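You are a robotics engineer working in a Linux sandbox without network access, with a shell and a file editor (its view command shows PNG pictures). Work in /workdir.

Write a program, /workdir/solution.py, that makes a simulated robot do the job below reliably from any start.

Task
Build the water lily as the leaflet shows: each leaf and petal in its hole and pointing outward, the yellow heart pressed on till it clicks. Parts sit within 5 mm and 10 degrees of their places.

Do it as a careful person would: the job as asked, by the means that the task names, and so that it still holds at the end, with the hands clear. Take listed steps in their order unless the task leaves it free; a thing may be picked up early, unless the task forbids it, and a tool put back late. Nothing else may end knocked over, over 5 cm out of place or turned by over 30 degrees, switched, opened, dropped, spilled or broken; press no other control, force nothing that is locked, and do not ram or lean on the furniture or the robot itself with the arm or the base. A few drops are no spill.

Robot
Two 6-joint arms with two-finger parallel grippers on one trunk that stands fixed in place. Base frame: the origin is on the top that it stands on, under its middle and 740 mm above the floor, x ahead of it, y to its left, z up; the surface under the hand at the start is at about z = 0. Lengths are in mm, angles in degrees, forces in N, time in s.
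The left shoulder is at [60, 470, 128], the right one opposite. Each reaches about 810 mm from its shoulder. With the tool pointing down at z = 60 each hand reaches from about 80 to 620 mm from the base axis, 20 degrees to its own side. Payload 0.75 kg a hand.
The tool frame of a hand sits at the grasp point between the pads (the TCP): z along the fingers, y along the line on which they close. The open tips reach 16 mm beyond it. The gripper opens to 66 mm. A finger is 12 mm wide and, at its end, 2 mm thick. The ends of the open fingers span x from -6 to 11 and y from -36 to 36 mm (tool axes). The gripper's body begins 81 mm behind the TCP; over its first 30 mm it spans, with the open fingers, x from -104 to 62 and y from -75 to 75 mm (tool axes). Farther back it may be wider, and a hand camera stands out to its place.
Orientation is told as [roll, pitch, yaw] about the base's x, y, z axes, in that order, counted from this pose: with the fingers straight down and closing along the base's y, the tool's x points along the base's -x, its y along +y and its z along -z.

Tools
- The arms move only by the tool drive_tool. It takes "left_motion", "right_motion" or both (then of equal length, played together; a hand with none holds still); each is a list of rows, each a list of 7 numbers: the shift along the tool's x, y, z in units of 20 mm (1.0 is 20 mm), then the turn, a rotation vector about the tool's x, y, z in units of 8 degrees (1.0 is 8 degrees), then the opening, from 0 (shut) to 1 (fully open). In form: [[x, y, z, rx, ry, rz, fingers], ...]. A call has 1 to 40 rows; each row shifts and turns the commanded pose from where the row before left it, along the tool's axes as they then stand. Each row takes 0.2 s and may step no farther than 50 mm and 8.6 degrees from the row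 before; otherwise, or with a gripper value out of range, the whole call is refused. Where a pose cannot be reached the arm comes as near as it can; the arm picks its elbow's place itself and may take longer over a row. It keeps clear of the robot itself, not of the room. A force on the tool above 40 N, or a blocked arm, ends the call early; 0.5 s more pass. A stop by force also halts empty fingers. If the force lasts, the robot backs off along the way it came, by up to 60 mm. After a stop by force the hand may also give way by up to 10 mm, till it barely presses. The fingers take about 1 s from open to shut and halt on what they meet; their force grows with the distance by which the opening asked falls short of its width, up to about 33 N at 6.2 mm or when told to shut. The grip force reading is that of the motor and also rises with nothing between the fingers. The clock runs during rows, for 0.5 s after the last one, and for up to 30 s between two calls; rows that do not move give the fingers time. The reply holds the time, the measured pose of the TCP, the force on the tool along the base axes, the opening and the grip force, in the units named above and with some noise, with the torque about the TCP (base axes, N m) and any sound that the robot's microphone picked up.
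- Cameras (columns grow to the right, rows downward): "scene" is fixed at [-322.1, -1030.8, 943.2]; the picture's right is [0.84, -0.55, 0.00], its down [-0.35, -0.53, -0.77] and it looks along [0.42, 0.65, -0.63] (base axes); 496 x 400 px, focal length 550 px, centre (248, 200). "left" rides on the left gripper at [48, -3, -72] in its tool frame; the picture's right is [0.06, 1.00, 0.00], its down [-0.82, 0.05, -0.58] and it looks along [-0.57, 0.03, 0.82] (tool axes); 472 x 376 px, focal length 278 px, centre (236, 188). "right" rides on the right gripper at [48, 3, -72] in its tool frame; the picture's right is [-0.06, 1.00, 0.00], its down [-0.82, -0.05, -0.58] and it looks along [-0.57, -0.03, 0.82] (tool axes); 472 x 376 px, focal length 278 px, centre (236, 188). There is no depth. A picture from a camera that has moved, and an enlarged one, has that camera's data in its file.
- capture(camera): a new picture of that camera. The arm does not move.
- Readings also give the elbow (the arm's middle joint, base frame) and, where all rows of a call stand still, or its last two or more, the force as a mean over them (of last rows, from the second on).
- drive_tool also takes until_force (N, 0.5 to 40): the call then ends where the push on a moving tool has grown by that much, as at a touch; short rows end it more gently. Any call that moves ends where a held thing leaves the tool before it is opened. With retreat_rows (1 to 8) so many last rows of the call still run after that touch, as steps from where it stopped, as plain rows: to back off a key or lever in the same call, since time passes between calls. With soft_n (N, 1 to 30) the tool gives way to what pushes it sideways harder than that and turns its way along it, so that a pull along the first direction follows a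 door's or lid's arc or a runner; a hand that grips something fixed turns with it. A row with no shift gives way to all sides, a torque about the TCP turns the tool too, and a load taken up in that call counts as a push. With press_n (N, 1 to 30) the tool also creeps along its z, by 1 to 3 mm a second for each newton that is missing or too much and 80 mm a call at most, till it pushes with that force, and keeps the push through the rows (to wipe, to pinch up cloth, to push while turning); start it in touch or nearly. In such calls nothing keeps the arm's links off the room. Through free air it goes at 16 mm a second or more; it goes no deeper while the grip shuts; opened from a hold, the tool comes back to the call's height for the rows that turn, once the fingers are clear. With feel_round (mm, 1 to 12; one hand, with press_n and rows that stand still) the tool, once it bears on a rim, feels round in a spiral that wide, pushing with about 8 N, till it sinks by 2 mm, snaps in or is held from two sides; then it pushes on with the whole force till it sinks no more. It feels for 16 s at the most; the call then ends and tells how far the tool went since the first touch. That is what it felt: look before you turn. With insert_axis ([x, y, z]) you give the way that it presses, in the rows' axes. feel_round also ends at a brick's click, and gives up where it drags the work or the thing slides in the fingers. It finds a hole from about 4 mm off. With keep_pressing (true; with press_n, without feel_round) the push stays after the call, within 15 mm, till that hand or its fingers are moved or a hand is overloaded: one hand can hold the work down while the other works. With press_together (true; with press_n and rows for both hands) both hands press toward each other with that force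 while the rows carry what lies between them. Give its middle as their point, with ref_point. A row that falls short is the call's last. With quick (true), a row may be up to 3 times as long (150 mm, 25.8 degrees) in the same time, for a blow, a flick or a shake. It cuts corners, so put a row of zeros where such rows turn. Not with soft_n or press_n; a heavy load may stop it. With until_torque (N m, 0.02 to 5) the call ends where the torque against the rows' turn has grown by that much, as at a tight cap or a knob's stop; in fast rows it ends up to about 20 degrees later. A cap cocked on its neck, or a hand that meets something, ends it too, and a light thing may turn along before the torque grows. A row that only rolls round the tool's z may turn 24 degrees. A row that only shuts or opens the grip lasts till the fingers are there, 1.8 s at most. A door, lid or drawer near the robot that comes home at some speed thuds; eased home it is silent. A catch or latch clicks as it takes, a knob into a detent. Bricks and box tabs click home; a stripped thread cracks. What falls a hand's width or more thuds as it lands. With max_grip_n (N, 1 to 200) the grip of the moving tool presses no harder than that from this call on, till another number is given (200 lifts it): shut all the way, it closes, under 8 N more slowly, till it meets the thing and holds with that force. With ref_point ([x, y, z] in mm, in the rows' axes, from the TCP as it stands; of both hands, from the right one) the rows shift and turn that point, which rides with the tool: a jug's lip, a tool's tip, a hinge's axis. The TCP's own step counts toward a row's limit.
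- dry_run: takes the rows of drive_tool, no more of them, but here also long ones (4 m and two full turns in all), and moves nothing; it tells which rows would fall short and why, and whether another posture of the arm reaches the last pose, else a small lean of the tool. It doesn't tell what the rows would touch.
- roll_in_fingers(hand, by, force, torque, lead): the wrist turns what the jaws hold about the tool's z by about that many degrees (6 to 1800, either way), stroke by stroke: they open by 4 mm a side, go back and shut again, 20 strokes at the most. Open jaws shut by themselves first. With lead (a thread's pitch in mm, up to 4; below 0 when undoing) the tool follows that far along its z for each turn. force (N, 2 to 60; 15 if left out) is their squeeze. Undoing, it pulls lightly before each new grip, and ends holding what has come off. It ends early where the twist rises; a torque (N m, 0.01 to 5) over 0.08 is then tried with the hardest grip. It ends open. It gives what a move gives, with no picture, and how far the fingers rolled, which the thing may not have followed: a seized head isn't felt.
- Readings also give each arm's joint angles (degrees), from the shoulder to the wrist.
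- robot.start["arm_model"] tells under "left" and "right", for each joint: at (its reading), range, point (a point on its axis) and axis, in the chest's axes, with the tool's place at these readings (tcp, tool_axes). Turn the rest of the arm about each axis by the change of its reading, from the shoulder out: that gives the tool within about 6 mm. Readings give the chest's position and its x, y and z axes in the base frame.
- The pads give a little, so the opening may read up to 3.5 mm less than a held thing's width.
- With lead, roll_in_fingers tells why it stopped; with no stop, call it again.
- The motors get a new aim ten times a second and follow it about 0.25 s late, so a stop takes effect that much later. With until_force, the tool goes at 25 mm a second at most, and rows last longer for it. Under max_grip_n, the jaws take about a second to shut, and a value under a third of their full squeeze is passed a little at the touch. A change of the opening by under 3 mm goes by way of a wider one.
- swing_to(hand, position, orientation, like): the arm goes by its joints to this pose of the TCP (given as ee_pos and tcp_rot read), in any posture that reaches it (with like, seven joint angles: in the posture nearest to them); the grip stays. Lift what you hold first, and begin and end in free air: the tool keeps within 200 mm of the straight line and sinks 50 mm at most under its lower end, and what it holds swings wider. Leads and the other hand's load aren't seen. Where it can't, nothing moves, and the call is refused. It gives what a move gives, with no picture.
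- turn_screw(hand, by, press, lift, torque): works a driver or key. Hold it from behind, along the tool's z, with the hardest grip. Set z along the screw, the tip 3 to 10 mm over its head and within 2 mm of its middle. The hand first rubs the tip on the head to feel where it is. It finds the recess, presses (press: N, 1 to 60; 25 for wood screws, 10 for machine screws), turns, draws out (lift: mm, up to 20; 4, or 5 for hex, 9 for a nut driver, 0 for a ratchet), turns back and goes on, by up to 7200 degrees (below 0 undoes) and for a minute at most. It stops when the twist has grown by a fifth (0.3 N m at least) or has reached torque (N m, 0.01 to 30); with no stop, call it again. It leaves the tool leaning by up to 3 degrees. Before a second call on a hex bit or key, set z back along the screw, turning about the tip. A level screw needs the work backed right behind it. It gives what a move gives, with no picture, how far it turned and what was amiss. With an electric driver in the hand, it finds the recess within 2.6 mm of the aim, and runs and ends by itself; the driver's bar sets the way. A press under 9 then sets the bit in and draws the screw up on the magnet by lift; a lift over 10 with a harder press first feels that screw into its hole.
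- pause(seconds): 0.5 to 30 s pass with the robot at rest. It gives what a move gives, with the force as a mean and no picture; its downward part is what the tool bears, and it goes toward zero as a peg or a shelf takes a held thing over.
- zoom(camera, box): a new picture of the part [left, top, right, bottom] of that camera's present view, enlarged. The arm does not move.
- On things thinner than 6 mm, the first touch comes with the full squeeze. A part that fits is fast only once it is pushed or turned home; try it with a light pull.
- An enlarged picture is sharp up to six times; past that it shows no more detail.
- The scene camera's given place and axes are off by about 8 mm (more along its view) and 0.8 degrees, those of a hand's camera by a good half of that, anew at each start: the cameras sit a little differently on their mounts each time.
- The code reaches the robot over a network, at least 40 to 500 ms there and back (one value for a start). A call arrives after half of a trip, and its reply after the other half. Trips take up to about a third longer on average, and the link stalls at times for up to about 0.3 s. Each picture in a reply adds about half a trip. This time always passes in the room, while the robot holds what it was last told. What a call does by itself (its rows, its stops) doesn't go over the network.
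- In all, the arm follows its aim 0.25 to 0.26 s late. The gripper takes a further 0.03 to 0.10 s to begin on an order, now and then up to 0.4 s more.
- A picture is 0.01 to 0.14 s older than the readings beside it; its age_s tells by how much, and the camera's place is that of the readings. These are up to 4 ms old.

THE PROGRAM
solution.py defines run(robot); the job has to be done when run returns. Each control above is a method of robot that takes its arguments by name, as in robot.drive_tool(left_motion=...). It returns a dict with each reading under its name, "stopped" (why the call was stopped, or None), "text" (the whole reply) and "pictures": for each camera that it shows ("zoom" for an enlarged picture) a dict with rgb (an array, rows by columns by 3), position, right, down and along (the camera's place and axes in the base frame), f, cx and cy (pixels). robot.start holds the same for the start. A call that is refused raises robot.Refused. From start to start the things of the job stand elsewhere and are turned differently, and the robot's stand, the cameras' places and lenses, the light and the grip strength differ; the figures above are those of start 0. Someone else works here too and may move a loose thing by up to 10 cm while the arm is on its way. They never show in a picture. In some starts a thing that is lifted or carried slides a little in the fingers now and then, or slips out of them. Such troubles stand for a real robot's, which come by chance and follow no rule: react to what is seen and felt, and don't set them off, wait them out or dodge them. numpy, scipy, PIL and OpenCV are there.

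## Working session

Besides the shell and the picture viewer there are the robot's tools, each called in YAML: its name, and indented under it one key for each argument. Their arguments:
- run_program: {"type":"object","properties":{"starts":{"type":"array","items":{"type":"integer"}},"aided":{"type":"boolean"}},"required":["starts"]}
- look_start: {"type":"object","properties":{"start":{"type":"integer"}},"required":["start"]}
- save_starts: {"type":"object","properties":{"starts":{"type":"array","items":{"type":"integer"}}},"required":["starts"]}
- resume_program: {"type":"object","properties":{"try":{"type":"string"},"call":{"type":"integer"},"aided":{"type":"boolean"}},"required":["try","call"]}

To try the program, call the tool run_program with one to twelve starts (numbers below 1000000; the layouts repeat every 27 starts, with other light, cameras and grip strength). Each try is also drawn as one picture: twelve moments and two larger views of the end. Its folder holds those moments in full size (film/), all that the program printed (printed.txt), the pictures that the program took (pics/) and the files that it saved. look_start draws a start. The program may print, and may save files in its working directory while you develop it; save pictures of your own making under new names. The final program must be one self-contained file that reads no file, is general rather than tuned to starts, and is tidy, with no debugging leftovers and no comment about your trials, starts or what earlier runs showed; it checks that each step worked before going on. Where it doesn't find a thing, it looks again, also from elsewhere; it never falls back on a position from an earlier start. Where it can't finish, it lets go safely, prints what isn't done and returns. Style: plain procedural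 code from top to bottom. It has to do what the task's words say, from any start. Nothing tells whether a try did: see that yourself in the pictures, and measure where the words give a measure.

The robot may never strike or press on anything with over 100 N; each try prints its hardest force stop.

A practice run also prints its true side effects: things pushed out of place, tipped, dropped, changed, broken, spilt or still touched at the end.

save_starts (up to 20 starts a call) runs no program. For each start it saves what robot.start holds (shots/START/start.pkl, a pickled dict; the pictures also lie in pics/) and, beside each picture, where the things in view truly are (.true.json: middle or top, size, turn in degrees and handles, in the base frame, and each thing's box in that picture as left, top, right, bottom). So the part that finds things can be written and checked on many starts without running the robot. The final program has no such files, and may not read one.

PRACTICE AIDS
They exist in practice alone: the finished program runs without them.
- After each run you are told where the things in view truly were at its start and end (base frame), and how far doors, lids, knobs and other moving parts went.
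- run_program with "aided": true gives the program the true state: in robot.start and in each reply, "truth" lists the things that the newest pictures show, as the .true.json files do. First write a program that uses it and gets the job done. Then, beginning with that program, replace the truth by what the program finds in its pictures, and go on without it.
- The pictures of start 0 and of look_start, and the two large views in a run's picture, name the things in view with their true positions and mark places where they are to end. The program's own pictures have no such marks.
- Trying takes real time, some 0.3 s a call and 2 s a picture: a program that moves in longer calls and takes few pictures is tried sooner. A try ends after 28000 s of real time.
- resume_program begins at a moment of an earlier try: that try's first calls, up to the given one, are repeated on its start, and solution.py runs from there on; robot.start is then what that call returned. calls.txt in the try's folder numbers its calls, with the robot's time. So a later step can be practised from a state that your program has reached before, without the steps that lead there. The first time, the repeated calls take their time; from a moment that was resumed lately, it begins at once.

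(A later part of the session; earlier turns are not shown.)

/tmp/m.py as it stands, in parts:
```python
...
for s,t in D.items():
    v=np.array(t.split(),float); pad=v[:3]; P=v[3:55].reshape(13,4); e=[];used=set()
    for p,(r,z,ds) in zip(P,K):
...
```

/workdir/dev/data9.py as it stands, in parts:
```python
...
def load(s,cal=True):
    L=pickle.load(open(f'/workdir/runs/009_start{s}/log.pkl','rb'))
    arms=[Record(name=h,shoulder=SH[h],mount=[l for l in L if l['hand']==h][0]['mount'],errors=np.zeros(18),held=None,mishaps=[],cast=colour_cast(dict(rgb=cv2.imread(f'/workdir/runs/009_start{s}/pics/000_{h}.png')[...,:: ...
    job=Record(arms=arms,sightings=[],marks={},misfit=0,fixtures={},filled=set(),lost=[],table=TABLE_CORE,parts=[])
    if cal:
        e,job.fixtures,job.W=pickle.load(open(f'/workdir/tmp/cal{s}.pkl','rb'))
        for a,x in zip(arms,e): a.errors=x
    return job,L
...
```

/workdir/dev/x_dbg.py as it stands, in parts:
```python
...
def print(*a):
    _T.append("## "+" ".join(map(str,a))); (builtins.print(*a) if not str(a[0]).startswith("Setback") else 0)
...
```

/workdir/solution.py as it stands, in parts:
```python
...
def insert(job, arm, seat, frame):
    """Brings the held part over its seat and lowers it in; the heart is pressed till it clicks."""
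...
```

View /tmp/c.png

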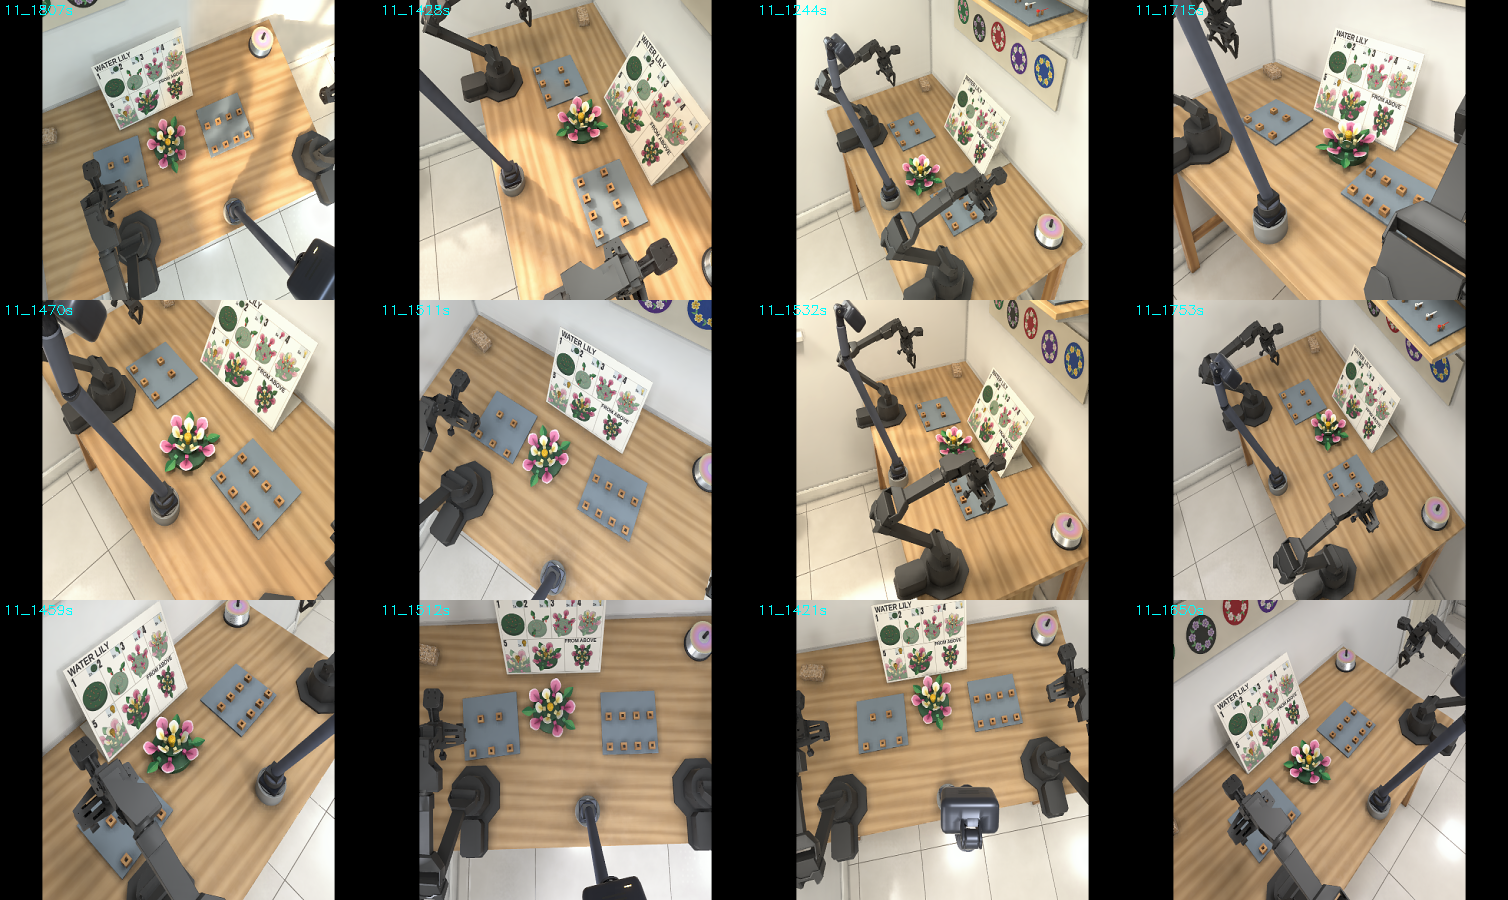

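```bash
cd /workdir; python - <<'E'
# independent check of the angle convention: pad pose fitted from its holes vs. the reported angle, on saved starts
import glob,pickle,json,numpy as np,sys
sys.path.insert(0,'.')
from types import SimpleNamespace
for d in sorted(glob.glob('runs/015_start*'))[:8]:
    s=d.split('start')[1]; T=glob.glob(f'shots/{s}/pics/*scene.true.json')
    if not T: continue
    t=json.load(open(T[0])); t=t if isinstance(t,list) else next(v for v in t.values() if isinstance(v,list))
    pad=[x for x in t if 'pad' in str(x)[:60]]
    F=[e['fixtures']['pad'] for e in pickle.load(open(d+'/log00.pkl','rb')) if 'pad' in e['fixtures'] and not e['filled']]
    print(s,"fitted from holes",round(np.degrees(np.arctan2(F[-1][1,0],F[-1][0,0])),1),"reported",[v for k,v in pad[0].items() if 'turn' in k or 'yaw' in k] if pad else None)
E
sed -i 's/pad=v\[:3\];/pad=v[:3]-[0,0,90];/' /tmp/m.py; python /tmp/m.py; cmp solution.py runs/024_start4616/solution.py && echo "final file = tested file"
```

```text
1 fitted from holes -172.4 reported [-82.0]
16 fitted from holes -168.9 reported [-79.0]
18 fitted from holes 179.5 reported [-90.0]
2 fitted from holes 92.2 reported [-178.0]
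21 fitted from holes 5.0 reported [96.0]
22 fitted from holes 94.4 reported [-176.0]
3 fitted from holes -5.3 reported [85.0]
4 fitted from holes 9.7 reported [99.0]
3014 13 seats; worst mm/deg [1.1 1. ] heart off 0.0
3025 13 seats; worst mm/deg [0.8 1. ] heart off 0.0
3026 13 seats; worst mm/deg [1.5 1. ] heart off 0.0
3027 13 seats; worst mm/deg [1.2 0. ] heart off 0.0
4039 13 seats; worst mm/deg [1.3 1. ] heart off 0.0
4068 13 seats; worst mm/deg [1. 0.] heart off 0.0
4150 13 seats; worst mm/deg [1.9 0. ] heart off 0.0
4234 13 seats; worst mm/deg [1.2 1. ] heart off 0.0
4313 13 seats; worst mm/deg [1.4 1. ] heart off 0.0
4421 13 seats; worst mm/deg [1.5 0. ] heart off 0.0
4507 13 seats; worst mm/deg [1.3 2. ] heart off 0.0
4616 13 seats; worst mm/deg [1.3 1. ] heart off 0.0
final file = tested file
```

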